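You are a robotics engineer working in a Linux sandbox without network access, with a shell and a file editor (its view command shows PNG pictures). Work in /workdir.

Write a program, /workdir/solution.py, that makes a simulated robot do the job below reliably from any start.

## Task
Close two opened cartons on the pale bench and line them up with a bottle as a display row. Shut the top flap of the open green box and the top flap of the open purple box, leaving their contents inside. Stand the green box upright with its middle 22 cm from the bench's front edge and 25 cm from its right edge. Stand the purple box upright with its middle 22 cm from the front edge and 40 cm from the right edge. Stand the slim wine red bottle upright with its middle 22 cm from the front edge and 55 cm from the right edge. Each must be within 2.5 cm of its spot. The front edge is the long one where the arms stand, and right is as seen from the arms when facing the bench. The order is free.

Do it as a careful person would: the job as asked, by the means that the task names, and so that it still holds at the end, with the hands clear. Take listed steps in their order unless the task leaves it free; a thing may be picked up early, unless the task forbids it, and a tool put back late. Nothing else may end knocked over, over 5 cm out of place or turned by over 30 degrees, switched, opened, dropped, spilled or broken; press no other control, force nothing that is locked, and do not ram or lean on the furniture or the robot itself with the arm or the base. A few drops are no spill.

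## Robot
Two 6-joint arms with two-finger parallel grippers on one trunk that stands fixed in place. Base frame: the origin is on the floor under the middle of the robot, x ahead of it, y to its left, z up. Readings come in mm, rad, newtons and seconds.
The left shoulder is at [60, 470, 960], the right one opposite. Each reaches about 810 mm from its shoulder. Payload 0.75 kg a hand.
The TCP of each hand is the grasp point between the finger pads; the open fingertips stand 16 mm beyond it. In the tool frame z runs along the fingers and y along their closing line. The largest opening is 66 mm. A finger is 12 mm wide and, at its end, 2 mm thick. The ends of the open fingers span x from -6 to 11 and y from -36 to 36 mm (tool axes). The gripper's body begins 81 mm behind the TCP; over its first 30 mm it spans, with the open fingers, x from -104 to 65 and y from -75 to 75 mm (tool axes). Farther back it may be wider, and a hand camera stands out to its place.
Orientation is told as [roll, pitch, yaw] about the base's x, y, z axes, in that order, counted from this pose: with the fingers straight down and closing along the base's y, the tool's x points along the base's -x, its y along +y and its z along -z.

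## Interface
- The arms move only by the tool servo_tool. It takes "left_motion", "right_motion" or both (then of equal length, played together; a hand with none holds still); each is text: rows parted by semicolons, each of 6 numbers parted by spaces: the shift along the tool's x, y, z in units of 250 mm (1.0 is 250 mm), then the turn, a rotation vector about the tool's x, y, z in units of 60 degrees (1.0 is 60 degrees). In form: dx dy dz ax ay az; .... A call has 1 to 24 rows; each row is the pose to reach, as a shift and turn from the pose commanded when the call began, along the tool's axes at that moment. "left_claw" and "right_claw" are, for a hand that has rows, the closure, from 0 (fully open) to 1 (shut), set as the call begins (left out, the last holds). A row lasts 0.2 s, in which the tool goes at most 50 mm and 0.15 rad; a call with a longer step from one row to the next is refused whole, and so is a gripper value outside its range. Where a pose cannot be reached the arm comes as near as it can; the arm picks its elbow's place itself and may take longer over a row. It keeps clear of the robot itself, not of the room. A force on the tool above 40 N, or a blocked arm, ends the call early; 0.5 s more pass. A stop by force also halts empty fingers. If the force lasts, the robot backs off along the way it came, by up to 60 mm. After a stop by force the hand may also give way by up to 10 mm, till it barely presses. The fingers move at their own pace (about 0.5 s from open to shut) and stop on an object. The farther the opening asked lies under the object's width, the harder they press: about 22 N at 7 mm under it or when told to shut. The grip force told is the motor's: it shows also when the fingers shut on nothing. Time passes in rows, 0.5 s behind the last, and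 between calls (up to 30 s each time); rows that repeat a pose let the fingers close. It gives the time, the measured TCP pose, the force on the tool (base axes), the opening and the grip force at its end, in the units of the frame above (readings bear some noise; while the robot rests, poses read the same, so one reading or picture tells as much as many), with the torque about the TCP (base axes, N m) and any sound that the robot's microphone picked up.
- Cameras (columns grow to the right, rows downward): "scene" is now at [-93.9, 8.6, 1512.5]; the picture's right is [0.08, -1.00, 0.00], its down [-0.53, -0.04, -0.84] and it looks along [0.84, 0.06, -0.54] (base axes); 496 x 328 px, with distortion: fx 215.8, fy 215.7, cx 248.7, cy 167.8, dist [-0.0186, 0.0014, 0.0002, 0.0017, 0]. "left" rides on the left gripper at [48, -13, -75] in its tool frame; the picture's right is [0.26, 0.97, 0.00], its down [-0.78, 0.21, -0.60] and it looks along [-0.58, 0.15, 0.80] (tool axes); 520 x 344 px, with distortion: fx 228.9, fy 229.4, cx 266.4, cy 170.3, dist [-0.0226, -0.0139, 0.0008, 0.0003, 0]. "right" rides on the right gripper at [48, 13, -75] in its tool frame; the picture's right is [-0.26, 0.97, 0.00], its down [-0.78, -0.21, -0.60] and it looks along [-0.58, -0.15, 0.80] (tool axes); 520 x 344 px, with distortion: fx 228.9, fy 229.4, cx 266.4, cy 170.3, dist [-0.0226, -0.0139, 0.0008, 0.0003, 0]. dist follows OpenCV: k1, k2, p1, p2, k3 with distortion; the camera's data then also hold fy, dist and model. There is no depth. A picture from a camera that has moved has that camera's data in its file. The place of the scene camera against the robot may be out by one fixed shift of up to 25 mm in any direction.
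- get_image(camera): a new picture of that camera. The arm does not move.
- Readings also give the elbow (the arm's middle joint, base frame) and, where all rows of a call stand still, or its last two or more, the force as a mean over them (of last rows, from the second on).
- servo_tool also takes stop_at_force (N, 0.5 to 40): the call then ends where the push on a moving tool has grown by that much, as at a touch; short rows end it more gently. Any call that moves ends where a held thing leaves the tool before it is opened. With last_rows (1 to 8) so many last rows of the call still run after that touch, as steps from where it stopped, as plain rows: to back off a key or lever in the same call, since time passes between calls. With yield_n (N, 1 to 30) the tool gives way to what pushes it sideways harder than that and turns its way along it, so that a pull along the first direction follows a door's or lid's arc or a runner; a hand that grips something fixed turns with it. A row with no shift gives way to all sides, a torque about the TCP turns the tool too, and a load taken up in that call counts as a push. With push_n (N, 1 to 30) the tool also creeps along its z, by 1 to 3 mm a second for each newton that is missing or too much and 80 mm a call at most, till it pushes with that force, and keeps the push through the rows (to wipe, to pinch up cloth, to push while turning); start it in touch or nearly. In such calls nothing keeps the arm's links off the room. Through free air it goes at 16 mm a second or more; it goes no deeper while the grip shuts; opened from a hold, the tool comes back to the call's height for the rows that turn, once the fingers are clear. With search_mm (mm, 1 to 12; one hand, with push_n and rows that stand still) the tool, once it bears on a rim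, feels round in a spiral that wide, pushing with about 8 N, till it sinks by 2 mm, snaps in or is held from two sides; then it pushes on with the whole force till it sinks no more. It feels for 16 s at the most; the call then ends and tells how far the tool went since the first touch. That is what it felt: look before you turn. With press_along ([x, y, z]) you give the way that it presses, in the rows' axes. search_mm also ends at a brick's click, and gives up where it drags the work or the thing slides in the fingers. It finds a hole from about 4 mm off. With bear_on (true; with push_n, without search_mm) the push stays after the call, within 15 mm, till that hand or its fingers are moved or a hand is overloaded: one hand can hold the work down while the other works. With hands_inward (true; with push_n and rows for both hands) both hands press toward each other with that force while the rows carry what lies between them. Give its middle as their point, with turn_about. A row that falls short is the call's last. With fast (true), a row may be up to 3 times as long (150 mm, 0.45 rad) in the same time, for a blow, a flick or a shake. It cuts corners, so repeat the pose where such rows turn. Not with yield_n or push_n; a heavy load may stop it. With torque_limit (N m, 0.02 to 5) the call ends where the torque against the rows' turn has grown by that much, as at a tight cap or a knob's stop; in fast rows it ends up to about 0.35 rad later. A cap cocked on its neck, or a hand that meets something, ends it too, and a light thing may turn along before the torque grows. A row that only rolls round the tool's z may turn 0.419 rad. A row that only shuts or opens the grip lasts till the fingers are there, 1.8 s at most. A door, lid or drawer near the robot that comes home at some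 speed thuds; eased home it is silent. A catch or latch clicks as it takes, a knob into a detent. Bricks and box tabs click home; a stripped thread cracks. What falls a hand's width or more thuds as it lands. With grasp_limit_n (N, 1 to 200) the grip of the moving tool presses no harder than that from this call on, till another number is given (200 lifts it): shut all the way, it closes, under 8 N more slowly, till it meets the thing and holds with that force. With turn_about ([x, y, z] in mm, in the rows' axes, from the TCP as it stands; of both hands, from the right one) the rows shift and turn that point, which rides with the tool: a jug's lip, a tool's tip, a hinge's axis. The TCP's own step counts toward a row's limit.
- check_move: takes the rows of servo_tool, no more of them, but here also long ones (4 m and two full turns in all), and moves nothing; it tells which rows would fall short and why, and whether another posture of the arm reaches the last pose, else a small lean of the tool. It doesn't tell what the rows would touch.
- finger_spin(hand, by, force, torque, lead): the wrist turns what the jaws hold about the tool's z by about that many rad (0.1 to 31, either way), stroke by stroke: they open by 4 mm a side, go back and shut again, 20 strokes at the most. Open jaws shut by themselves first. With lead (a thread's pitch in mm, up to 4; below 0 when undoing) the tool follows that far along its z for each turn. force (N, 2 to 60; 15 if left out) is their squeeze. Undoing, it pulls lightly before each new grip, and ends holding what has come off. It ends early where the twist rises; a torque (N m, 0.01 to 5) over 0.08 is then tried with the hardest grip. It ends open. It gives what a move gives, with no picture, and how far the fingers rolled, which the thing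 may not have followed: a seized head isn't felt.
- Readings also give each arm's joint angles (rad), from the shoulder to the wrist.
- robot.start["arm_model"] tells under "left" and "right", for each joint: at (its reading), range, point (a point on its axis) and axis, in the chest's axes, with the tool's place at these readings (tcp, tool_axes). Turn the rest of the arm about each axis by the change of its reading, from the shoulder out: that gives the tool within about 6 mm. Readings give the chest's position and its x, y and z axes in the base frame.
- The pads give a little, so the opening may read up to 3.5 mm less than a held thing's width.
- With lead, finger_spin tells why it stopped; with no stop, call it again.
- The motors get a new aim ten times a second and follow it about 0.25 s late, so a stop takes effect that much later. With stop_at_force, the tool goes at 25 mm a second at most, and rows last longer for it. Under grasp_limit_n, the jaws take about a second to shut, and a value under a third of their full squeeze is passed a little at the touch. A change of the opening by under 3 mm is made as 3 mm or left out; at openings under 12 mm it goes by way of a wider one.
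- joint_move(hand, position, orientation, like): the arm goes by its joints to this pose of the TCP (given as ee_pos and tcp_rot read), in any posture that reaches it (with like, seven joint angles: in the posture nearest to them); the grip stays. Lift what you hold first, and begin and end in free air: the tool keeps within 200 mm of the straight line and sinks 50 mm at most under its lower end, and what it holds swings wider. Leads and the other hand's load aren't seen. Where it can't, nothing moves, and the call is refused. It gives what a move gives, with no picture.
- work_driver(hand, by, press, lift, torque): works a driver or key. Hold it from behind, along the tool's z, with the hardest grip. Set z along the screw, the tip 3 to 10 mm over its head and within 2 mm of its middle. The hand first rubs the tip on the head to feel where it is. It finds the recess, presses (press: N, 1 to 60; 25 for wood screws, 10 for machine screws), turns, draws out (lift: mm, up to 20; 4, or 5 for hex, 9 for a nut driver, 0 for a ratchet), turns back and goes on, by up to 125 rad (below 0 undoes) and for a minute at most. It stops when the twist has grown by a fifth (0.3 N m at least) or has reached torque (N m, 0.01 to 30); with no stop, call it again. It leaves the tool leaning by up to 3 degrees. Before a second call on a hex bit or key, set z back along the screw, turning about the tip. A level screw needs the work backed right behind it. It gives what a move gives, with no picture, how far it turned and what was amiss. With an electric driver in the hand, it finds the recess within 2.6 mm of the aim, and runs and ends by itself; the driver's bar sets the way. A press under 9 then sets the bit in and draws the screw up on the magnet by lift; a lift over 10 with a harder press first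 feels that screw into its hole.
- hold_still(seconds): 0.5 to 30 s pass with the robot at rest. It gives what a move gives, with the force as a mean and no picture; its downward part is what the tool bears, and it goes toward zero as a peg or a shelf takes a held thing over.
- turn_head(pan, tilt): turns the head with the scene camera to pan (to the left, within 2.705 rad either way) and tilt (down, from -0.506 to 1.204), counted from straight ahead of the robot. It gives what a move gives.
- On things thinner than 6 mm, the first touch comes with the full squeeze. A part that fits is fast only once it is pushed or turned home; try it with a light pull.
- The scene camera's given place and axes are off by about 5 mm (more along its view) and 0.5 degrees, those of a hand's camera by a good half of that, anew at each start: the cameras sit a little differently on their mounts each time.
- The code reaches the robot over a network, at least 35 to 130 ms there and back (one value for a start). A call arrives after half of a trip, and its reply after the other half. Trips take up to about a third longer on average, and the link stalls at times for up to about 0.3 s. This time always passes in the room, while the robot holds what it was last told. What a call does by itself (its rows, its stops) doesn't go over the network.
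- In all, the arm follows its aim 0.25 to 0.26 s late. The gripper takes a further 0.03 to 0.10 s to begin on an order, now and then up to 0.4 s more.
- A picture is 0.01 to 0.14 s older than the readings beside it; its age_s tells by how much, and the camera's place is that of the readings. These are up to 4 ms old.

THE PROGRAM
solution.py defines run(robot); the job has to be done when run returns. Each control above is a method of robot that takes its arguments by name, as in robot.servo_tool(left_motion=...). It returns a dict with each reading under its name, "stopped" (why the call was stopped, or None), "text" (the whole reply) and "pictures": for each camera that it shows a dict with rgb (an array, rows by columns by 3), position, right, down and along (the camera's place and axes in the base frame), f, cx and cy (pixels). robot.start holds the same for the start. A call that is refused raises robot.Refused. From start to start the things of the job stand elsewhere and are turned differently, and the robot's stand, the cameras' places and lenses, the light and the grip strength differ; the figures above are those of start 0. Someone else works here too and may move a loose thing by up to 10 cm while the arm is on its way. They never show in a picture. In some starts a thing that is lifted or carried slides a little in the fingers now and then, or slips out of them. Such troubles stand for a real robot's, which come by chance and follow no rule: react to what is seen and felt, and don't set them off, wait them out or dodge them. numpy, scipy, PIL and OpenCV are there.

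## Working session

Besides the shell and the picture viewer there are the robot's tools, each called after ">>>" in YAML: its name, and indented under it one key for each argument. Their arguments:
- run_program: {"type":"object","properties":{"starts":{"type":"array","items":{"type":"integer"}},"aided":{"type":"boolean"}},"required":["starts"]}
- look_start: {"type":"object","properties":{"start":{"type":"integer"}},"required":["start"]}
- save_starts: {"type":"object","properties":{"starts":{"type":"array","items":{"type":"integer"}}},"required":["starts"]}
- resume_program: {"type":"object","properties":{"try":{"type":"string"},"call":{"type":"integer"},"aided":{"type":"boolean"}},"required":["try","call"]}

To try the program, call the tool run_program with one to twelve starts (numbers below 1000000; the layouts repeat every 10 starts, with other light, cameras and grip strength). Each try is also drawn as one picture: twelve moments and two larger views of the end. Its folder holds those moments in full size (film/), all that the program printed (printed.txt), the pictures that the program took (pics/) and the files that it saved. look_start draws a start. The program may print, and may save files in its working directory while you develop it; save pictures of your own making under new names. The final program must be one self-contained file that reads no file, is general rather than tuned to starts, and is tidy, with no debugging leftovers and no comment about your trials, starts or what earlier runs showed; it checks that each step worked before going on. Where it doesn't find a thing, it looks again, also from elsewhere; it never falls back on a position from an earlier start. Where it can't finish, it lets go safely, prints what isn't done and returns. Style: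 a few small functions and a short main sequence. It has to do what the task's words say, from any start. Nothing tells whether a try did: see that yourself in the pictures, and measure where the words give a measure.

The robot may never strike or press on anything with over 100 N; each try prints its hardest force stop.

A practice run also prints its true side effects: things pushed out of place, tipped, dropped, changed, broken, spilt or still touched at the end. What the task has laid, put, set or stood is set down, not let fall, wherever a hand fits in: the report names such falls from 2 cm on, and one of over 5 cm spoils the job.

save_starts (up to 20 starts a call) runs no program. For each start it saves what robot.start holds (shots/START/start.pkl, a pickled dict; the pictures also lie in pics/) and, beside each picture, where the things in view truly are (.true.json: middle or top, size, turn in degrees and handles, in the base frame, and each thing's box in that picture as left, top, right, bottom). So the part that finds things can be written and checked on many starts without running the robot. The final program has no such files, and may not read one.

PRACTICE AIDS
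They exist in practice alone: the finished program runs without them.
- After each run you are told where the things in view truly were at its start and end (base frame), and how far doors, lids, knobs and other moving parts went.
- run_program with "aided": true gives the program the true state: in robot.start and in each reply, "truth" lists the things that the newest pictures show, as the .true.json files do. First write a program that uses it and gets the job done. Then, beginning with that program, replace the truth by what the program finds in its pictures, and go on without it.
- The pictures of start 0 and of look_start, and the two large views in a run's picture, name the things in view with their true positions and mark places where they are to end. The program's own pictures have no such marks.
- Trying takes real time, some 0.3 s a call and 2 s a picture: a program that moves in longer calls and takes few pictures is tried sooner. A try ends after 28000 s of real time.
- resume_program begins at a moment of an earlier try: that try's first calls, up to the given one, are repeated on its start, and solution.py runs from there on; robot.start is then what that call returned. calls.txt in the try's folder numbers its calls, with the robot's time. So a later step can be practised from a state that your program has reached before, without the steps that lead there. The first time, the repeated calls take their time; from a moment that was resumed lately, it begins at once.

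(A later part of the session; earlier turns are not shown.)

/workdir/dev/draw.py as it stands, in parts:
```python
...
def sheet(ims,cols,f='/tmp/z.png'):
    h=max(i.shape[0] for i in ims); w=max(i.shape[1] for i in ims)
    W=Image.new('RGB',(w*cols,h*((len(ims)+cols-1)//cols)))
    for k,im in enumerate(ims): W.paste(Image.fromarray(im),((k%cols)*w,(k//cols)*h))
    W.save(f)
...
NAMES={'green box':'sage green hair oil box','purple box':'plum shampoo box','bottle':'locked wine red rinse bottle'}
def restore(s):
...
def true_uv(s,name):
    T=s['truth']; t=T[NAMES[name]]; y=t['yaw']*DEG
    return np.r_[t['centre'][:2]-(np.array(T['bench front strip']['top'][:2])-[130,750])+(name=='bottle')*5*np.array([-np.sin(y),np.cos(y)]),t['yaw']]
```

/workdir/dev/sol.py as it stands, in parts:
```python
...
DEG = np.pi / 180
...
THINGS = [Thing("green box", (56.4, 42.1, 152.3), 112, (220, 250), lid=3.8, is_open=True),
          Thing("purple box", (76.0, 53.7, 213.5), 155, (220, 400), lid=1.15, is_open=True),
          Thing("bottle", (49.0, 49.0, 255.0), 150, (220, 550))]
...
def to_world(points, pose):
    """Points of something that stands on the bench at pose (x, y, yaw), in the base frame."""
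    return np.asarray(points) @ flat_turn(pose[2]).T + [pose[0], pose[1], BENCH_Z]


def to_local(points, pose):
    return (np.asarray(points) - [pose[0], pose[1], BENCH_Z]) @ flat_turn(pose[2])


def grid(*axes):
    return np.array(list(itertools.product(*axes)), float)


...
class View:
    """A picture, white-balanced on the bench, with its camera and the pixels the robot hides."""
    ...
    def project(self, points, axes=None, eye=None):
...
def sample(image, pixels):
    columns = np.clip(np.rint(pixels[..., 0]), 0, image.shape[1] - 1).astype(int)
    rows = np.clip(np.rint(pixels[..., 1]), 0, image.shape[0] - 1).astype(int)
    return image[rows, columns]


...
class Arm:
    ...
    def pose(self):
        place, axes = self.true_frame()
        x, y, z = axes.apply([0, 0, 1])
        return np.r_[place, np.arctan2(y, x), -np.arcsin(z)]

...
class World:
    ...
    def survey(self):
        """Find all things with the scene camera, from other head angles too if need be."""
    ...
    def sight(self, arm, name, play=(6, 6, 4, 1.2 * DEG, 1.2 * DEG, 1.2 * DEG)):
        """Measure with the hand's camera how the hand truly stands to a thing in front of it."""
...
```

```bash
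cd /workdir/dev && export OMP_NUM_THREADS=1 && cat hook.py && cat harvest.py && cat summ.py && cat draw.py && cat t13.py
```

```text
# ======== development wrapper
import pickle, time, traceback
np.set_printoptions(precision=1, suppress=True, linewidth=200)
_LOG=[]; _SEEN={}; _TRUE={}
def _truth(r):
    T=r.get('truth') or []; T=T['things'] if isinstance(T,dict) else T; s=''
    for t in T:
        if 'strip' in t['name']: _TRUE['bench']=(t['top'][0]-130,t['top'][1]-750)
        if t['name'].replace(' flap','') in('plum shampoo box','sage green hair oil box','locked wine red rinse bottle'):
            k={'sage':'green box','plum':'purple box','locked':'bottle'}[t['name'].split()[0]]
            if 'now' in t: k+=' flap'; _TRUE[k]=t['now']; d=f"{k[0]}flap {round(t['now'])}"
            else: _TRUE[k]=(*(t['centre'][:2]+5*(k=='bottle')*np.array([-np.sin(t['yaw']*DEG),np.cos(t['yaw']*DEG)])),t.get('yaw'),t['foot_top_z'][0]-860,t.get('tilt')); d=k[0]+str([int(v) for v in _TRUE[k]]).replace(' ','')
            if _SEEN.get(k)!=d: s+=' |'+d
            _SEEN[k]=d
    return s
class _Proxy:
    def __init__(s,r): s.r=r; s.start=r.start; s.Refused=r.Refused; s.n=0; _LOG.append(('start',{},dict(r.start))); print('start',_truth(r.start))
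    def __getattr__(s,name):
        def f(**kw):
            s.n+=1
            try: r=getattr(s.r,name)(**kw)
            except s.Refused as e: print('REFUSED',name,e); _LOG.append((name,kw,None)); raise
            _LOG.append((name,kw,dict(r))); t=f"  [{s.n}] {name[:5]} {kw.get('camera','')}"
            for h in('left','right'):
                if h+'_motion' in kw or kw.get('hand')==h:
                    t+=f"{h[0]} t={r['t']:.0f} {np.array(r[h+'_ee_pos']).round().astype(int)} F={np.linalg.norm(r[h+'_ft_force']):.0f}/{r[h+'_ft_force'][2]:.0f} o={r[h+'_opening']:.0f}"
            for l in r['text'].split('\n'):
                if not l.startswith(('t:','left_','right_','chest','head','taken','left joints','right joints')): t+=' <<'+l+'>>'
            print(t+_truth(r)); return {k:v for k,v in r.items() if k!='truth'}
        return f
def _wrap(owner,name,after=None,before=None):
    f=getattr(owner,name) if owner else globals()[name]
    def g(*a,**k):
        if before: before(*a,**k)
        t=time.process_time(); r=f(*a,**k)
        if after: after(r,time.process_time()-t,*a,**k)
        return r
    if owner: setattr(owner,name,g)
    else: globals()[name]=g
def _survey(r,dt,w):
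    s=f'SURVEY bench {np.array(w.bench)*[1,1,1/DEG]} dz {w.head_shift[2]:.1f}'
    for t in w.things.values():
        uv=to_local([*t.pose[:2],0],w.bench)[:2]; s+=f' | {t.name[0]} {uv} y{t.pose[2]/DEG:.0f}'+(' open' if t.is_open else '')
        if t.name in _TRUE: s+=f' e{uv-np.subtract(_TRUE[t.name][:2],_TRUE["bench"])}'
    print(s)
_M=[]
_wrap(None,'align',lambda r,dt,*a,**k:_M.append(np.round(r[1],2).tolist()))
_wrap(None,'search',lambda r,dt,*a,**k:_M.append(round(float(r[1]),2)))
_wrap(World,'survey',_survey)
_wrap(Arm,'calibrate',None,lambda a,p,r:print('MISS',p-a.true_frame()[0],(r*a.true_frame()[1].inv()).as_rotvec()/DEG,end=' '))
_wrap(World,'sight',lambda r,dt,w,arm,name,*a:print('SIGHT',arm.side,name,'off',arm.offset,'bias',arm.bias/DEG,f'yaw {w.things[name].pose[2]/DEG:.1f} cpu {dt:.1f}',_M[:1],max((m for m in _M[1:] if len(m)>1),key=lambda m:2*m[0]+sum(m))),lambda *a:_M.clear())
_wrap(World,'inspect',lambda r,dt,w,arm,name:r.is_box and print('FLAP',name,120*r.is_open,'true',_TRUE.get(name+' flap')))
_wrap(None,'next_step',lambda r,dt,*a:print('STEP',r and (r[0].side,r[1],r[2] and np.array(r[2]),len(r[3])),f'cpu {dt:.1f}'))
_wrap(Arm,'move',lambda r,dt,arm,*p,**k:print('      err',(arm.pose()-p[-1])*[1,1,1,1/DEG,1/DEG]))
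_run=run
def run(robot):
    try: _run(_Proxy(robot))
    finally:
        if not getattr(robot,'replay',False) is True: pickle.dump(_LOG,open('log.pkl','wb'))
        print('-'*3200)
"""replay a run with its own program, and store the state before each sight / check / survey with its picture"""
import sys,pickle,os,copy,io,contextlib,types
import numpy as np
for d in sys.argv[1:]:
    L=pickle.load(open(d+'/log.pkl','rb'))
    src=open(d+'/solution.py').read().split('# ======== development')[0]
    m=types.ModuleType('m'); sys.modules['m']=m; exec(src,m.__dict__)
    out=[]; TR={}
    def upd(r):
        T=r.get('truth') or []; T=T['things'] if isinstance(T,dict) else T
        for t in T: TR[t['name']]=t
    class Done(BaseException): pass
    class Fake:
        Refused=ZeroDivisionError; start=L[0][2]; n=0
        def __getattr__(s,name):
            def f(**kw):
                s.n+=1
                if s.n>=len(L) or L[s.n][0]!=name: raise Done
                r=L[s.n][2]
                if r is None: raise s.Refused
                upd(r)
                if name=='get_image' and out and 'pic' not in out[-1]: out[-1].update(pic=r['pictures'][kw['camera']],n=s.n,truth=dict(TR))
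                return r
            return f
    upd(L[0][2])
    def wrap(k):
        f=getattr(m.World,k)
        def g(w,*a,**kw):
            if k=='hand_view' and not a[0].loaded: return f(w,*a,**kw)
            out.append(dict(kind=k,caller=sys._getframe(1).f_code.co_name,args=[getattr(x,'side',x) for x in a],kw=kw,things={n:(t.pose,t.is_open) for n,t in w.things.items()},bench=w.bench,head=(w.head_shift,w.head_twist),
                 arms=[({k:v for k,v in x.reply.items() if k not in('pictures','truth')},x.offset,(x.bias,x.cover.copy(),x.loaded,x.mount),x.calibrated) for x in w.arms]))
            return f(w,*a,**kw)
        setattr(m.World,k,g)
    for k in('sight','check_unmoved','survey','hand_view'): wrap(k)
    f=Fake()
    try:
        with contextlib.redirect_stdout(io.StringIO()): m.run(f)
    except Done: print('diverged',f.n,len(L))
    pickle.dump(out,open(d+'/states.pkl','wb')); print(d,len(out))
import sys,re
import numpy as np
np.set_printoptions(precision=0,suppress=True)
num=lambda s:np.array(re.findall(r'-?\d+\.?\d*',s),float)
for d in sys.argv[1:]:
    L=open(d+'/printed.txt').read().split('\n'); out=[]; steps=[]; last={}; E=[]; Fm=0; hand=None; op=66; rel=None; miss=[]; mm={}; zs=[]; prev=''
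    for l in L:
        m=re.match(r'\s+\[(\d+)\] \w+ . t=\d+ \[(.*?)\] F=(\d+)/(-?\d+) o=(\d+)',l)
        n=re.match(r'\s+\[(\d+)\]',l)
        if n: N=n[1]
        if m:
            hand=num(m[2]); Fm=max(Fm,int(m[3])); was=op; op=int(m[5])
            if not 30<op<60: rel=None
        for k,v in re.findall(r'\|([gpb])\[(.*?)\]',l):
            v=num(v)
            if k in last and n:
                if 30<op<60 and np.hypot(*(hand-v[:3])[:2])<40:
                    r=np.r_[v[:2]-hand[:2],v[3]-hand[2]]; zs.append(v[3])
                    if rel is not None and (abs(r-rel).max()>5 or v[4]>4): out.append(f'[{N}] slide {k} {r-rel} tilt {v[4]:.0f} z {v[3]:.0f}')
                    rel=r
                elif (abs(v-last[k])[:2].max()>6 and not(m and 30<was<60)) or v[4]>3: out.append(f'[{N}] moved {k} {last[k]}->{v}')
            last[k]=v
        for t in re.findall('<<(.*?)>>',l):
            if not('thud' in t and op<5): out.append(f'[{N}] {t[:130]}')
        if l.startswith(('Trying','Stopped','REFUSED','the ','Not ')): out.append(f'[{N}] '+l[:150])
        if l.startswith('STEP'): steps.append(l[7]+l.split("'")[3][0]+('s' if 'None' in l else 'c') if "'" in l else 'X')
        if l.startswith('FLAP') and 'None' not in l:
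            a,b=num(l)
            if (a>5)!=(b>5): out.append(f'[{N}] '+l)
        if l.startswith('MISS'):
            miss.append(np.linalg.norm(num(l)[:3])); k=l.split('SIGHT')[1].split()[1][0]; mm[k]=min(mm.get(k,1),float(num(l)[-4]))
        if 'err [' in l: E.append(abs(num(l)))
        if l.startswith('SURVEY'): fin=l
    print(d,' '.join(steps),'maxerr',np.max(E,0) if E else '','F',Fm,'miss',np.sort(miss)[-4:],mm,'z',max(zs,default=0),'OK' if any('row stands' in l for l in L) else 'NOT DONE')
    for o in out[:14]: print('     ',o)
from sol import *
import sol
from PIL import Image
def overlay(v,w,S=1,text=''):
    im=cv2.resize(np.ascontiguousarray(v.lens['rgb']),None,fx=S,fy=S,interpolation=cv2.INTER_CUBIC)
    im=np.uint8(255*(im/255.)**.75)
    cs,_=cv2.findContours(cv2.resize(v.hidden,None,fx=S,fy=S),cv2.RETR_LIST,cv2.CHAIN_APPROX_SIMPLE); cv2.drawContours(im,cs,-1,(0,120,255),1)
    P=[to_world(outline(t,v.eye)[0],t.pose) for t in w.things.values() if t.pose]+[to_world(BENCH_EDGES[0],w.bench)]
    for p in v.project(np.vstack(P)): cv2.circle(im,(int((p[0]+.5)*S),int((p[1]+.5)*S)),1,(255,255,0),-1)
    cv2.putText(im,text,(3,im.shape[0]-6),0,.45,(0,255,0))
    return im
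def sheet(ims,cols,f='/tmp/z.png'):
    h=max(i.shape[0] for i in ims); w=max(i.shape[1] for i in ims)
    W=Image.new('RGB',(w*cols,h*((len(ims)+cols-1)//cols)))
    for k,im in enumerate(ims): W.paste(Image.fromarray(im),((k%cols)*w,(k//cols)*h))
    W.save(f)
import pickle
NAMES={'green box':'sage green hair oil box','purple box':'plum shampoo box','bottle':'locked wine red rinse bottle'}
def restore(s):
    class Fake:
        Refused=ZeroDivisionError; start=s['arms'][0][0]
        def turn_head(f,**k): pass
        def get_image(f,camera): return {'pictures':{camera:s['pic']}}
    w=World(Fake()); w.bench=s['bench']; w.head_shift,w.head_twist=s['head']
    for n,(p,f) in s['things'].items(): w.things[n]=replace(w.things[n],pose=p,is_open=bool(f))
    for a,(r,o,t,c) in zip(w.arms,s['arms']):
        a.reply,a.offset,(a.bias,a.cover,a.loaded,a.mount),a.calibrated=r,o,(*t,False,None)[:4],c
    w.V=[]
    for k in('hand_view','scene_view'):
        setattr(w,k,(lambda f:lambda *a:(w.V.append(f(*a)),w.V[-1])[1])(getattr(w,k)))
    return w
def true_uv(s,name):
    T=s['truth']; t=T[NAMES[name]]; y=t['yaw']*DEG
    return np.r_[t['centre'][:2]-(np.array(T['bench front strip']['top'][:2])-[130,750])+(name=='bottle')*5*np.array([-np.sin(y),np.cos(y)]),t['yaw']]
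import sys
from draw import *
np.set_printoptions(precision=1,suppress=True,linewidth=200)
ims=[]
for a in sys.argv[1:]:
    d,ns=a.split(':'); ns=list(map(int,ns.split(',')))
    for s in pickle.load(open(f'../runs/{d}/states.pkl','rb')):
        if s.get('n') in ns:
            w=restore(s); res='ok'
            try:
                if s['kind']=='sight':
                    arm=[x for x in w.arms if x.side==s['args'][0]][0]; w.inspect(arm,s['args'][1]); print(arm.offset,arm.bias/DEG,w.things[s['args'][1]])
                else: getattr(w,s['kind'])(*s['args'],**s['kw'])
            except Trouble as e: res=str(e)
            im=overlay(w.V[-1],w,1,res) if s['kind']=='sight' else overlay(w.V[-1],w,3)[250:650,430:950]
            print(a,s['n'],res); ims.append(im)
sheet(ims,3)
```

```bash
cd /workdir/dev && export OMP_NUM_THREADS=1 && (python3 harvest.py ../runs/010_start1 ../runs/010_start2 ../runs/010_start20 ../runs/010_start21 ../runs/010_start22 > /tmp/h1.txt 2>&1 & python3 harvest.py ../runs/010_start3 ../runs/010_start4 ../runs/010_start5 ../runs/010_start7 ../runs/010_start9 > /tmp/h2.txt 2>&1; wait); tail -n 20 /tmp/h1.txt /tmp/h2.txt
```

```text
==> /tmp/h1.txt <==
../runs/010_start1 59
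../runs/010_start2 60
../runs/010_start20 58
../runs/010_start21 59
../runs/010_start22 59

==> /tmp/h2.txt <==
../runs/010_start3 59
../runs/010_start4 60
../runs/010_start5 58
../runs/010_start7 60
../runs/010_start9 57
```

```bash
cd /workdir/runs && awk '/\[8[0-9]\]/{f=1} /\[118\]/{f=0} f' 010_start20/printed.txt | cut -c1-190; echo ======; awk '/\[14[5-9]\]/{f=1} f' 010_start5/printed.txt | cut -c1-190 | grep -v '^---'
```

```text
  [80] servo r t=133 [ 541 -308 1024] F=6/6 o=0 <<heard: thud>> |gflap 0
      err [ 1.3  0.   1.8  0.2 -0.3]
  [81] servo r t=135 [ 542 -308 1024] F=15/13 o=0
  [82] servo r t=136 [ 539 -307 1055] F=8/-8 o=0
      err [-0.9  1.4  0.4  0.1 -0.1]
  [83] servo r t=139 [ 462 -289 1028] F=8/7 o=0
      err [ 1.3 -0.2 -1.9 -0.4  0.2]
  [84] servo r t=141 [ 462 -289 1028] F=1/0 o=66
  [85] get_i right
MISS [ 1.8 -0.6 -0.9] [-0.3  0.8  0. ] SIGHT right green box off [-21.3 -11.8   4.4] bias [-0.1 -0.   0.   1.3 -1.3 -3.4] yaw -4.9 cpu 2.1 [[0.7]] [0.85, 0.57, 0.68, 0.0]
FLAP green box 0 true -0.0
  [86] servo r t=146 [ 350 -372 1225] F=9/-8 o=66
      err [-1.3  1.4 -1.   0.3 -0.1]
  [87] turn_ 
  [88] get_i scene
SURVEY bench [ 315.6 -410.7   -0.2] dz -4.7 | g [223.2 101.6] y-5 e[3.2 0.6] | p [173.6 322.6] y-0 e[2.6 2.6] | b [ 82.8 642.4] y0 e[0.8 4. ]
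STEP ('right', 'purple box', array([537.3, -11.6]), 1) cpu 0.0
  [89] servo r t=151 [ 400  -79 1092] F=16/-3 o=66
      err [ 1.7 -0.3 -2.9 -0.3  0.1]
  [90] get_i scene
  [91] get_i right
MISS [-3.3  2.3  1.1] [ 0.4 -0.7 -0.4] SIGHT right purple box off [-24.6  -9.8   4.6] bias [-0.1  0.1 -0.   0.9 -1.1 -2.9] yaw -0.3 cpu 2.2 [[0.8]] [0.95, 0.56, 0.75, 0.0]
FLAP purple box 0 true -0.0
  [92] servo r t=157 [ 446  -82 1014] F=16/2 o=66
      err [ 1.1 -0.7 -1.2  0.1 -0.2]
  [93] get_i right
MISS [ 1.  -0.4  0. ] [-0.   0.  -0.4] SIGHT right purple box off [-23.9  -9.3   4.5] bias [-0.1  0.1 -0.   1.  -0.9 -2.9] yaw 0.1 cpu 1.9 [[0.79]] [0.98, 0.67, 0.88, 0.0]
  [94] servo r t=160 [ 461  -81 1015] F=16/1 o=66
      err [ 0.6 -0.9 -0.9 -0.2 -0.2]
  [95] servo r t=162 [ 478  -80 1015] F=14/2 o=66
      err [ 0.9 -0.4 -0.1 -0.2 -0.2]
  [96] servo r t=163 [ 510  -82 1014] F=18/1 o=66
      err [-0.1 -1.2 -0.4 -0.2 -0.1]
  [97] servo r t=165 [ 510  -81 1014] F=4/-0 o=53
  [98] get_i right
  [99] servo r t=167 [ 509  -82 1022] F=15/-15 o=53 |p[510,-81,-1,8,1]
      err [-0.9 -1.3 -8.2 -0.2  0.9]
  [100] get_i scene
  [101] get_i right |p[510,-81,-1,9,1]
  [102] servo r t=169 [ 533  -43 1038] F=23/-2 o=54 |p[531,-47,2,0,3]
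      err [-1.2 -0.3  6.7 -0.  -0.3]
  [103] get_i right
  [104] servo r t=171 [ 556   -4 1037] F=30/-3 o=54 |p[555,-8,3,0,3]
      err [-0.6  0.3  6.6  0.4 -0.4]
  [105] get_i right
  [106] servo r t=174 [ 556   -5 1037] F=11/9 o=54
      err [ 0.1 -0.5 19.   0.2 -1.5]
  [107] servo r t=175 [ 557   -5 1037] F=14/13 o=54
  [108] servo r t=177 [ 557   -4 1037] F=3/-2 o=54 |p[556,-7,3,0,3]
  [109] servo r t=179 [ 557   -4 1038] F=11/-2 o=66 |p[556,-10,3,0,1]
  [110] servo r t=181 [ 487   -2 1037] F=23/-2 o=66 |p[552,-16,-4,0,0]
      err [-0.5  1.9  0.6  0.3  0. ]
  [111] servo r t=183 [ 443   -3 1093] F=8/-8 o=66
      err [-0.6  1.9 -0.   0.5 -0.2]
  [112] servo r t=187 [ 352 -372 1227] F=13/8 o=66
      err [-1.6  2.1  1.1  0.6 -0.2]
  [113] turn_ 
  [114] get_i scene
SURVEY bench [ 315.6 -410.7   -0.2] dz -4.7 | g [223.1 101.5] y-5 e[3.1 0.5] | p [214.4 387.6] y-3 e[2.4 3.6] | b [ 82.8 642.4] y0 e[0.8 4. ]
STEP ('right', 'green box', array([ 536.6, -161.6]), 1) cpu 0.0
  [115] servo r t=192 [ 461 -294 1030] F=12/2 o=66
      err [ 0.7 -1.9 -1.4 -0.1  0.2]
  [116] get_i scene
  [117] get_i right
MISS [ 2.7 -2.8 -2.1] [-0.3  0.7  0.3] SIGHT right green box off [-20.9 -12.5   4.9] bias [-0.1  0.2  0.1  1.1 -1.2 -3.1] yaw -4.2 cpu 2.1 [[0.71]] [0.85, 0.53, 0.83, 0.0]
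FLAP green box 0 true -0.0
======
  [145] get_i scene
  [146] get_i left
MISS [ 0.2 16.  -6.5] [-3.5  2.8  4.4] SIGHT left bottle off [24.  21.1  0.9] bias [ 0.3 -0.1 -0.2 -3.8  1.9 -2.9] yaw 0.0 cpu 2.1 [[0.75]] [0.68, 0.7, 0.84, 0.8]
  [147] servo l t=235 [ 356  177 1010] F=15/1 o=66
      err [ 0.8  0.9 -2.7  0.3  0.1]
  [148] get_i left
MISS [1.1 1.4 0. ] [ 0.1  0.  -0.2] SIGHT left bottle off [24.9 22.7  1.1] bias [ 0.3 -0.1 -0.2 -3.7  1.8 -2.9] yaw 0.0 cpu 1.9 [[0.76]] [0.63, 0.0, 0.64, 0.76]
  [149] servo l t=239 [ 369  176 1009] F=12/-0 o=66
      err [ 0.3 -0.  -2.5 -0.1  0.3]
  [150] servo l t=240 [ 383  174 1011] F=14/1 o=66
      err [ 0.6 -1.1 -0.4  0.2 -0.1]
  [151] servo l t=242 [ 411  176 1011] F=15/1 o=66
      err [ 0.2  0.3 -0.5 -0.1  0.1]
  [152] servo l t=243 [ 411  176 1011] F=2/0 o=43 |b[418,194,120,0,0]
  [153] get_i left
  [154] servo l t=245 [ 411  176 1024] F=15/-15 o=43 |b[418,194,120,12,1]
      err [-0.1  0.5 -4.2  0.1  0.8]
  [155] get_i scene
  [156] get_i left
  [157] servo l t=247 [ 442  145 1035] F=17/-1 o=42 |b[443,165,120,-1,4]
      err [ 0.7  0.6  6.3  0.  -0.3]
  [158] get_i left
  [159] servo l t=249 [ 470  113 1035] F=17/-1 o=42 |b[472,132,120,-1,4]
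      err [-0.9 -0.1  5.8 -0.3 -0.5]
  [160] get_i left
  [161] servo l t=251 [ 500   82 1035] F=20/-2 o=42 |b[502,101,120,-1,4]
      err [-1.1  1.1  5.3 -0.2 -0.6]
  [162] get_i left
  [163] servo l t=253 [ 503   81 1035] F=13/12 o=42 |b[504,100,119,-2,4]
      err [ 1.7 -0.4 17.2 -0.7 -2. ]
  [164] servo l t=254 [ 503   81 1035] F=17/17 o=42 |b[505,101,118,-2,4]
  [165] servo l t=256 [ 503   81 1035] F=2/-2 o=42
  [166] servo l t=258 [ 503   81 1036] F=5/-2 o=66 |b[495,105,118,0,0]
  [167] servo l t=260 [ 447   80 1037] F=20/-4 o=66 |b[496,105,118,0,0]
      err [ 0.8 -0.2 -0.   0.  -0.2]
  [168] servo l t=262 [ 405   82 1102] F=10/-10 o=66
      err [ 0.2 -1.6  1.2 -0.3 -0.1]
  [169] servo l t=266 [ 305  353 1241] F=9/-8 o=66
      err [-2.  -0.2  0.4 -0.2 -0. ]
  [170] turn_ 
  [171] get_i scene
SURVEY bench [ 307.5 -434.7    0. ] dz -1.7 | g [226.  249.2] y-2 e[ 3.  -0.8] | p [223.5 402.5] y1 e[3.5 1.5] | b [208.4 556.5] y-1 e[1.8 0.8]
Both boxes are shut and the row stands.
```

```bash
cd /workdir/runs && awk '/\[78\]/{f=1} /\[140\]/{f=0} f' 010_start4/printed.txt | cut -c1-190 | grep -v 'err \['; grep SURVEY 010_start4/printed.txt | tail -1
```

```text
  [78] servo r t=131 [ 548 -367 1021] F=17/16 o=0
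  [79] servo r t=133 [ 545 -364 1051] F=10/-10 o=0
  [80] servo r t=135 [ 475 -373 1030] F=14/-2 o=0
  [81] servo r t=137 [ 475 -373 1030] F=4/-2 o=66
  [82] get_i right
MISS [ 0.9 -0.4 -0.5] [-0.2  0.4  0.3] SIGHT right green box off [ 7.3 14.6  2.5] bias [ 0.9  0.4 -0.6 -4.5 -1.4  4. ] yaw 1.9 cpu 2.1 [[0.72]] [0.85, 0.4, 0.66, 0.0]
FLAP green box 120 true -0.0
Trying again: the flap of the green box is still up
  [83] servo r t=142 [ 319 -396 1210] F=9/-8 o=66
  [84] turn_ 
  [85] get_i scene
SURVEY bench [ 348.5 -437.8   -0. ] dz 0.9 | g [230.5 101. ] y2 open e[ 3.5 -0. ] | p [159.2 320.7] y-0 e[2.2 0.7] | b [ 81.1 625.7] y0 e[1.4 3.4]
STEP ('right', 'green box', None, 1) cpu 0.0
  [86] servo r t=147 [ 467 -374 1027] F=13/1 o=66
  [87] get_i scene
  [88] get_i right
MISS [ 0.2 -0.7  0.5] [-0.   0.1  0.2] SIGHT right green box off [ 7.5 13.6  3. ] bias [ 0.9  0.4 -0.6 -4.6 -1.5  4. ] yaw 2.3 cpu 2.0 [[0.71]] [0.84, 0.44, 0.76, 0.0]
FLAP green box 0 true -0.0
  [89] servo r t=152 [ 317 -395 1210] F=10/-9 o=66
  [90] turn_ 
  [91] get_i scene
SURVEY bench [ 348.5 -437.8   -0. ] dz 0.9 | g [230.5 100.9] y2 e[ 3.5 -0.1] | p [173.  318.5] y0 e[16.  -1.5] | b [ 81.2 625.9] y0 e[1.5 3.6]
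STEP ('right', 'purple box', array([568.7, -37.9]), 1) cpu 0.0
  [92] servo r t=158 [ 400 -152 1076] F=15/-2 o=66
  [93] get_i scene
  [94] get_i right
MISS [ 7.9  0.3 -1.7] [ 0.2 -0.1 -2.1] SIGHT right purple box off [12.3 19.4  3.2] bias [ 0.4  0.5 -0.4 -4.6 -0.6  4.7] yaw -2.1 cpu 2.4 [[0.76]] [0.94, 0.31, 0.77, 0.0]
FLAP purple box 0 true -0.0
  [95] servo r t=163 [ 436 -151 1002] F=15/1 o=66
  [96] get_i right
MISS [ 1.3 -1.5 -0. ] [-0.   0.  -0.4] SIGHT right purple box off [13.2 18.9  3.2] bias [ 0.4  0.6 -0.4 -4.5 -0.5  4.7] yaw -1.2 cpu 2.1 [[0.76]] [0.95, 0.54, 0.92, 0.0]
  [97] servo r t=167 [ 452 -149 1004] F=15/1 o=66
  [98] servo r t=168 [ 470 -151 1003] F=17/1 o=66
  [99] servo r t=170 [ 502 -150 1005] F=17/1 o=66
  [100] servo r t=172 [ 502 -150 1005] F=1/0 o=53
  [101] get_i right
  [102] servo r t=174 [ 501 -151 1009] F=16/-16 o=53 |p[495,-131,0,3,1]
  [103] get_i scene |p[495,-131,0,4,1]
  [104] get_i right
  [105] servo r t=176 [ 524 -108 1016] F=22/-6 o=53 |p[518,-88,1,11,0]
  [106] get_i right |p[518,-87,1,12,0]
  [107] servo r t=178 [ 548  -65 1019] F=24/-5 o=53 |p[541,-45,2,15,0]
  [108] get_i right
  [109] servo r t=179 [ 550  -65 1008] F=5/0 o=53 |p[543,-45,2,4,0]
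  [110] servo r t=181 [ 550  -67 1005] F=7/4 o=53 |p[543,-46,2,0,0]
  [111] servo r t=182 [ 551  -66 1004] F=8/6 o=53 |p[544,-46,2,0,0]
  [112] servo r t=184 [ 551  -66 1004] F=6/-3 o=53
  [113] servo r t=186 [ 551  -66 1005] F=1/-1 o=66 |p[543,-46,2,0,0]
  [114] servo r t=188 [ 482  -69 1002] F=22/-4 o=66
  [115] servo r t=191 [ 437  -67 1079] F=9/-9 o=66
  [116] servo r t=194 [ 309 -395 1218] F=8/-6 o=66
  [117] turn_ 
  [118] get_i scene
SURVEY bench [ 348.5 -437.8   -0. ] dz 0.9 | g [230.4 100.9] y1 e[ 3.4 -0.1] | p [207.3 405.8] y2 e[4.3 1.8] | b [ 81.1 625.8] y0 e[1.5 3.5]
STEP ('right', 'green box', array([ 568.6, -187.9]), 1) cpu 0.0
  [119] servo r t=200 [ 460 -368 1026] F=13/2 o=66
  [120] get_i scene
  [121] get_i right
MISS [-6.1  0.9 -1.4] [-0.4  0.5  1.2] SIGHT right green box off [ 8.3 18.4  3.7] bias [ 0.3  0.5 -0.2 -5.  -1.2  4.7] yaw 2.2 cpu 2.0 [[0.68]] [0.84, 0.54, 0.84, 0.0]
FLAP green box 0 true -0.0
  [122] servo r t=204 [ 512 -372  971] F=13/1 o=66
  [123] get_i right
MISS [-0.8  2.4  0. ] [-0.1 -0.   0.2] SIGHT right green box off [ 7.9 19.8  3.9] bias [ 0.4  0.5 -0.1 -5.2 -1.2  4.7] yaw 0.8 cpu 2.0 [[0.74]] [0.77, 0.63, 0.56, 0.0]
  [124] servo r t=208 [ 524 -374  972] F=14/3 o=66
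  [125] servo r t=209 [ 538 -373  971] F=14/2 o=66
  [126] servo r t=210 [ 566 -373  971] F=15/3 o=66
  [127] servo r t=212 [ 566 -374  971] F=3/1 o=43
  [128] get_i right
  [129] servo r t=214 [ 566 -372  987] F=13/-12 o=43 |g[568,-347,0,15,1]
  [130] get_i scene
  [131] get_i right
  [132] servo r t=216 [ 562 -324  987] F=15/2 o=43 |g[563,-300,-1,17,1]
  [133] get_i right
  [134] servo r t=218 [ 558 -274  985] F=15/-0 o=43 |g[558,-250,-1,17,1]
  [135] get_i right
  [136] servo r t=220 [ 555 -224  985] F=17/-0 o=43 |g[555,-200,-2,18,1]
  [137] get_i right
  [138] servo r t=222 [ 556 -223  972] F=5/4 o=43 |g[555,-199,-2,5,1]
  [139] servo r t=224 [ 556 -222  967] F=7/7 o=43 |g[555,-198,-2,0,0]
SURVEY bench [ 348.5 -437.8   -0. ] dz 0.9 | g [219.9 251.7] y-4 e[ 3.9 -0.3] | p [207.4 406. ] y2 e[4.4 2. ] | b [224.5 547.5] y-0 e[3.7 4.1]
```

```bash
cd /workdir/dev && export OMP_NUM_THREADS=1 && cat > t15.py <<'EOF'
import sys,glob
from draw import *
np.set_printoptions(precision=1,suppress=True,linewidth=200)
E=[]
for d in sys.argv[1:]:
    for s in pickle.load(open(f'{d}/states.pkl','rb')):
        if s['kind']=='survey' and 'pic' in s:
            w=restore(s)
            try: w.survey()
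            except Trouble as e: print(d,s['n'],e); continue
            for k,(n,t) in enumerate(w.things.items()):
                e=np.r_[to_local([*t.pose[:2],0],w.bench)[:2],t.pose[2]/DEG]-true_uv(s,n)
                if n=='bottle': e[2]=0
                E.append([k,*e])
                if np.abs(e[:2]-[2.5,2]).max()>5 or abs(e[2])>6: print(d,s['n'],n,e)
E=np.array(E)
for k in range(3): print(k,(E[:,0]==k).sum(),E[E[:,0]==k,1:].mean(0),E[E[:,0]==k,1:].std(0))
EOF
time python3 t15.py ../runs/010* ../runs/009_start[12568]; python3 t13.py 010_start4:85,91,82
```

```text
../runs/010_start4 91 purple box [16.  -1.5  0.1]
../runs/010_start7 6 green box [ 1.8  7.1 -0.3]
../runs/010_start7 6 bottle [2.  8.6 0. ]
../runs/010_start7 24 green box [2.2 9.2 4.2]
../runs/010_start7 24 bottle [2.  8.8 0. ]
../runs/010_start7 42 green box [2.4 8.  1.5]
../runs/010_start7 42 bottle [2.1 8.7 0. ]
../runs/010_start7 71 green box [ 2.3  7.2 -0.2]
../runs/010_start7 71 bottle [3.1 7.6 0. ]
../runs/010_start7 104 green box [ 2.4  7.  -0.5]
../runs/010_start7 104 bottle [3.3 7.6 0. ]
../runs/010_start7 137 bottle [3.5 7.9 0. ]
../runs/010_start7 176 purple box [5.5 7.2 1.6]
../runs/010_start7 176 bottle [3.3 7.7 0. ]
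0 106 [ 2.1  1.7 -0.4] [1.2 1.9 1.6]
1 106 [ 2.7  1.4 -0.2] [1.8 1.7 1. ]
2 106 [2.  3.8 0. ] [1.1 1.9 0. ]
[ 7.3 14.6  2.5] [ 0.9  0.4 -0.6 -4.5 -1.4  4. ] Thing(name='green box', size=(56.4, 42.1, 152.3), grip=112, spot=(220, 250), lid=3.8, is_open=True, pose=(np.float64(578.5898988154113), np.float64(-336.74112752391807), np.float64(0.033834814787081016)))
010_start4:85,91,82 82 ok
010_start4:85,91,82 85 ok
010_start4:85,91,82 91 ok
real	1m19.415s
user	1m13.015s
sys	0m6.317s
```

View /tmp/z.png

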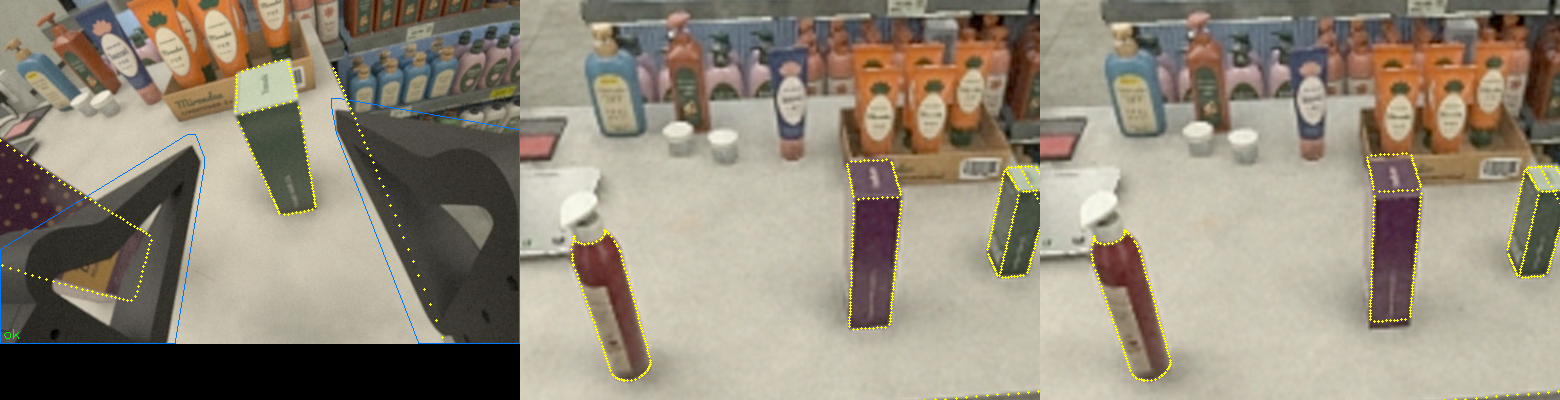

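```bash
cd /workdir/dev && export OMP_NUM_THREADS=1 && cat > t16.py <<'EOF'
import sys,glob
from draw import *
np.set_printoptions(precision=2,suppress=True,linewidth=200)
R=[]
for d in sys.argv[2:]:
    for s in pickle.load(open(f'{d}/states.pkl','rb')):
        if s['kind']=='sight' and s['caller'] in('inspect','g') and 'pic' in s and s['args'][1]!='bottle' and len(s['args'])==2:
            w=restore(s); arm=[x for x in w.arms if x.side==s['args'][0]][0]; n=s['args'][1]
            try: v=w.sight(arm,n)
            except Trouble as e: print(d,s['n'],e); continue
            R.append(dict(d=d,n=s['n'],name=n,pose=w.things[n].pose,pic=s['pic'],axes=v.axes,eye=v.eye,true=s['truth'].get(NAMES[n]+' flap',{}).get('now')))
pickle.dump(R,open(sys.argv[1],'wb'))
EOF
python3 t16.py /tmp/l1.pkl ../runs/010_start[1-5] ../runs/009_start[125] & python3 t16.py /tmp/l2.pkl ../runs/010_start[79] ../runs/010_start2? ../runs/009_start[68]; wait
cat > t17.py <<'EOF'
from draw import *
import glob
np.set_printoptions(precision=2,suppress=True,linewidth=200)
R=sum((pickle.load(open(f,'rb')) for f in glob.glob('/tmp/l[0-9].pkl')),[])
out={}
for r in R:
    view=View(r['pic']); view.axes,view.eye=r['axes'],r['eye']
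    box=replace([t for t in THINGS if t.name==r['name']][0],pose=r['pose'])
    depth, width, height = box.size
    span = np.linspace(-0.4, 0.4, 12)
    patches = (grid(span * depth, span * width, [height]),
               grid([-depth / 2], span[:5] * width, [height + 2, height + 3]),
               grid([-depth / 2], span * width, height - np.arange(5, 30, 4)))
    lid, corner, face = (np.percentile(sample(view.image, view.project(to_world(p, box.pose))).mean(1), 30) for p in patches)
    out.setdefault((r['name'],r['true'] is not None and r['true']>5),[]).append((min(lid,corner)/face,lid,corner,face,r['d'][8:],r['n']))
for k,v in out.items():
    v.sort(); print(k,len(v))
    for x in (v[-6:] if k[1] else v[:6]): print('   ',np.array(x[:4]),x[4:])
    a=np.array([x[:4] for x in v]); print('  range',a.min(0),a.max(0), 'lid/face',(a[:,1]/a[:,3]).min(),(a[:,1]/a[:,3]).max())
EOF
python3 t17.py
```

```text
('green box', True) 20
    [2.09 0.24 0.31 0.12] ('010_start1', 9)
    [2.11 0.25 0.32 0.12] ('009_start2', 9)
    [2.11 0.25 0.3  0.12] ('009_start1', 9)
    [2.12 0.25 0.36 0.12] ('010_start2', 9)
    [2.17 0.23 0.31 0.11] ('010_start3', 9)
    [2.24 0.23 0.39 0.1 ] ('010_start7', 9)
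  range [1.06 0.22 0.18 0.1 ] [2.24 0.33 0.4  0.29] lid/face 1.1516529 2.2352543
('green box', False) 32
    [3.75 1.08 1.07 0.29] ('010_start4', 82)
    [3.87 1.06 1.05 0.27] ('010_start4', 88)
    [4.09 0.98 0.97 0.24] ('010_start9', 116)
    [4.1  0.99 0.98 0.24] ('010_start4', 121)
    [4.13 1.08 1.05 0.25] ('010_start20', 85)
    [4.14 1.04 1.01 0.25] ('010_start20', 117)
  range [3.75 0.97 0.94 0.1 ] [9.74 1.18 1.15 0.29] lid/face 3.7799377 10.173535
('purple box', True) 15
    [0.64 0.13 0.12 0.19] ('009_start1', 28)
    [0.68 0.14 0.15 0.21] ('010_start2', 27)
    [0.69 0.14 0.15 0.21] ('009_start2', 27)
    [0.71 0.15 0.14 0.2 ] ('010_start22', 28)
    [0.72 0.13 0.15 0.19] ('010_start1', 28)
    [0.75 0.14 0.14 0.18] ('010_start3', 28)
  range [0.37 0.1  0.09 0.16] [0.75 0.18 0.15 0.25] lid/face 0.61960024 0.82596916
('purple box', False) 39
    [1.5  0.43 0.48 0.29] ('010_start5', 107)
    [1.67 0.4  0.53 0.24] ('010_start9', 89)
    [1.71 0.44 0.55 0.26] ('010_start22', 140)
    [1.77 0.42 0.56 0.24] ('010_start9', 22)
    [1.79 0.44 0.52 0.25] ('010_start3', 139)
    [1.84 0.46 0.46 0.25] ('010_start5', 21)
  range [1.5  0.4  0.45 0.16] [3.92 0.8  0.87 0.29] lid/face 1.4990488 4.381645
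```

```bash
cd /workdir/dev && export OMP_NUM_THREADS=1 && ls ../runs/*/states.pkl | head -30; python3 t16.py /tmp/l3.pkl ../runs/008_start[01] ../runs/009_start4 2>&1 | tail -3; sed -i 's#min(lid,corner)/face,lid#min(lid,corner)/face**.5,lid#' t17.py; python3 t17.py
```

```text
../runs/008_start0/states.pkl
../runs/008_start1/states.pkl
../runs/008_start4/states.pkl
../runs/009_start1/states.pkl
../runs/009_start2/states.pkl
../runs/009_start4/states.pkl
../runs/009_start5/states.pkl
../runs/009_start6/states.pkl
../runs/009_start8/states.pkl
../runs/010_start1/states.pkl
../runs/010_start2/states.pkl
../runs/010_start20/states.pkl
../runs/010_start21/states.pkl
../runs/010_start22/states.pkl
../runs/010_start3/states.pkl
../runs/010_start4/states.pkl
../runs/010_start5/states.pkl
../runs/010_start7/states.pkl
../runs/010_start9/states.pkl
                                                                        ^^^^^^^^^^^^^^^
  File "scipy/spatial/transform/_rotation.pyx", line 3183, in scipy.spatial.transform._rotation.Rotation.__getitem__
TypeError: Single rotation is not subscriptable.
('green box', True) 20
    [0.73 0.25 0.32 0.12] ('009_start2', 9)
    [0.73 0.25 0.36 0.12] ('010_start2', 9)
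    [0.74 0.29 0.31 0.16] ('009_start6', 9)
    [0.74 0.29 0.34 0.16] ('009_start5', 27)
    [0.74 0.28 0.36 0.14] ('009_start8', 9)
    [0.75 0.3  0.37 0.16] ('010_start4', 27)
  range [0.44 0.22 0.18 0.1 ] [0.75 0.33 0.4  0.29] lid/face 1.1516529 2.2352543
('green box', False) 32
    [1.99 0.98 0.97 0.24] ('010_start9', 116)
    [2.   1.08 1.07 0.29] ('010_start4', 82)
    [2.   0.99 0.98 0.24] ('010_start4', 121)
    [2.01 1.   0.97 0.23] ('010_start9', 83)
    [2.02 1.06 1.05 0.27] ('010_start4', 88)
    [2.05 1.04 1.01 0.25] ('010_start20', 117)
  range [1.99 0.97 0.94 0.1 ] [3.26 1.18 1.15 0.29] lid/face 3.7799377 10.173535
('purple box', True) 15
    [0.28 0.17 0.13 0.21] ('010_start20', 9)
    [0.31 0.13 0.15 0.19] ('010_start1', 28)
    [0.31 0.14 0.15 0.21] ('010_start2', 27)
    [0.32 0.14 0.15 0.21] ('009_start2', 27)
    [0.32 0.14 0.14 0.18] ('010_start3', 28)
    [0.32 0.15 0.14 0.2 ] ('010_start22', 28)
  range [0.18 0.1  0.09 0.16] [0.32 0.18 0.15 0.25] lid/face 0.61960024 0.82596916
('purple box', False) 39
    [0.81 0.43 0.48 0.29] ('010_start5', 107)
    [0.82 0.4  0.53 0.24] ('010_start9', 89)
    [0.86 0.42 0.56 0.24] ('010_start9', 22)
    [0.87 0.44 0.55 0.26] ('010_start22', 140)
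    [0.89 0.44 0.52 0.25] ('010_start3', 139)
    [0.92 0.46 0.46 0.25] ('010_start5', 21)
  range [0.81 0.4  0.45 0.16] [1.74 0.8  0.87 0.29] lid/face 1.4990488 4.381645
```

```bash
cd /workdir/dev && export OMP_NUM_THREADS=1 && cat > t18.py <<'EOF'
import sys
from draw import *
ims=[]
for a in sys.argv[1:]:
    d,ns=a.split(':'); L=pickle.load(open(f'../runs/{d}/log.pkl','rb'))
    for n in map(int,ns.split(',')):
        p=list(L[n][2]['pictures'].values())[0]; im=np.uint8(255*(p['rgb']/255.)**.7); im=np.ascontiguousarray(im); cv2.putText(im,f'{d} {n}',(3,335),0,.5,(0,255,0)); ims.append(im)
sheet(ims,3)
EOF
python3 t18.py 010_start20:98,101,103 010_start5:153,156,158 010_start4:128,131,133
```

```text
(no output)
```

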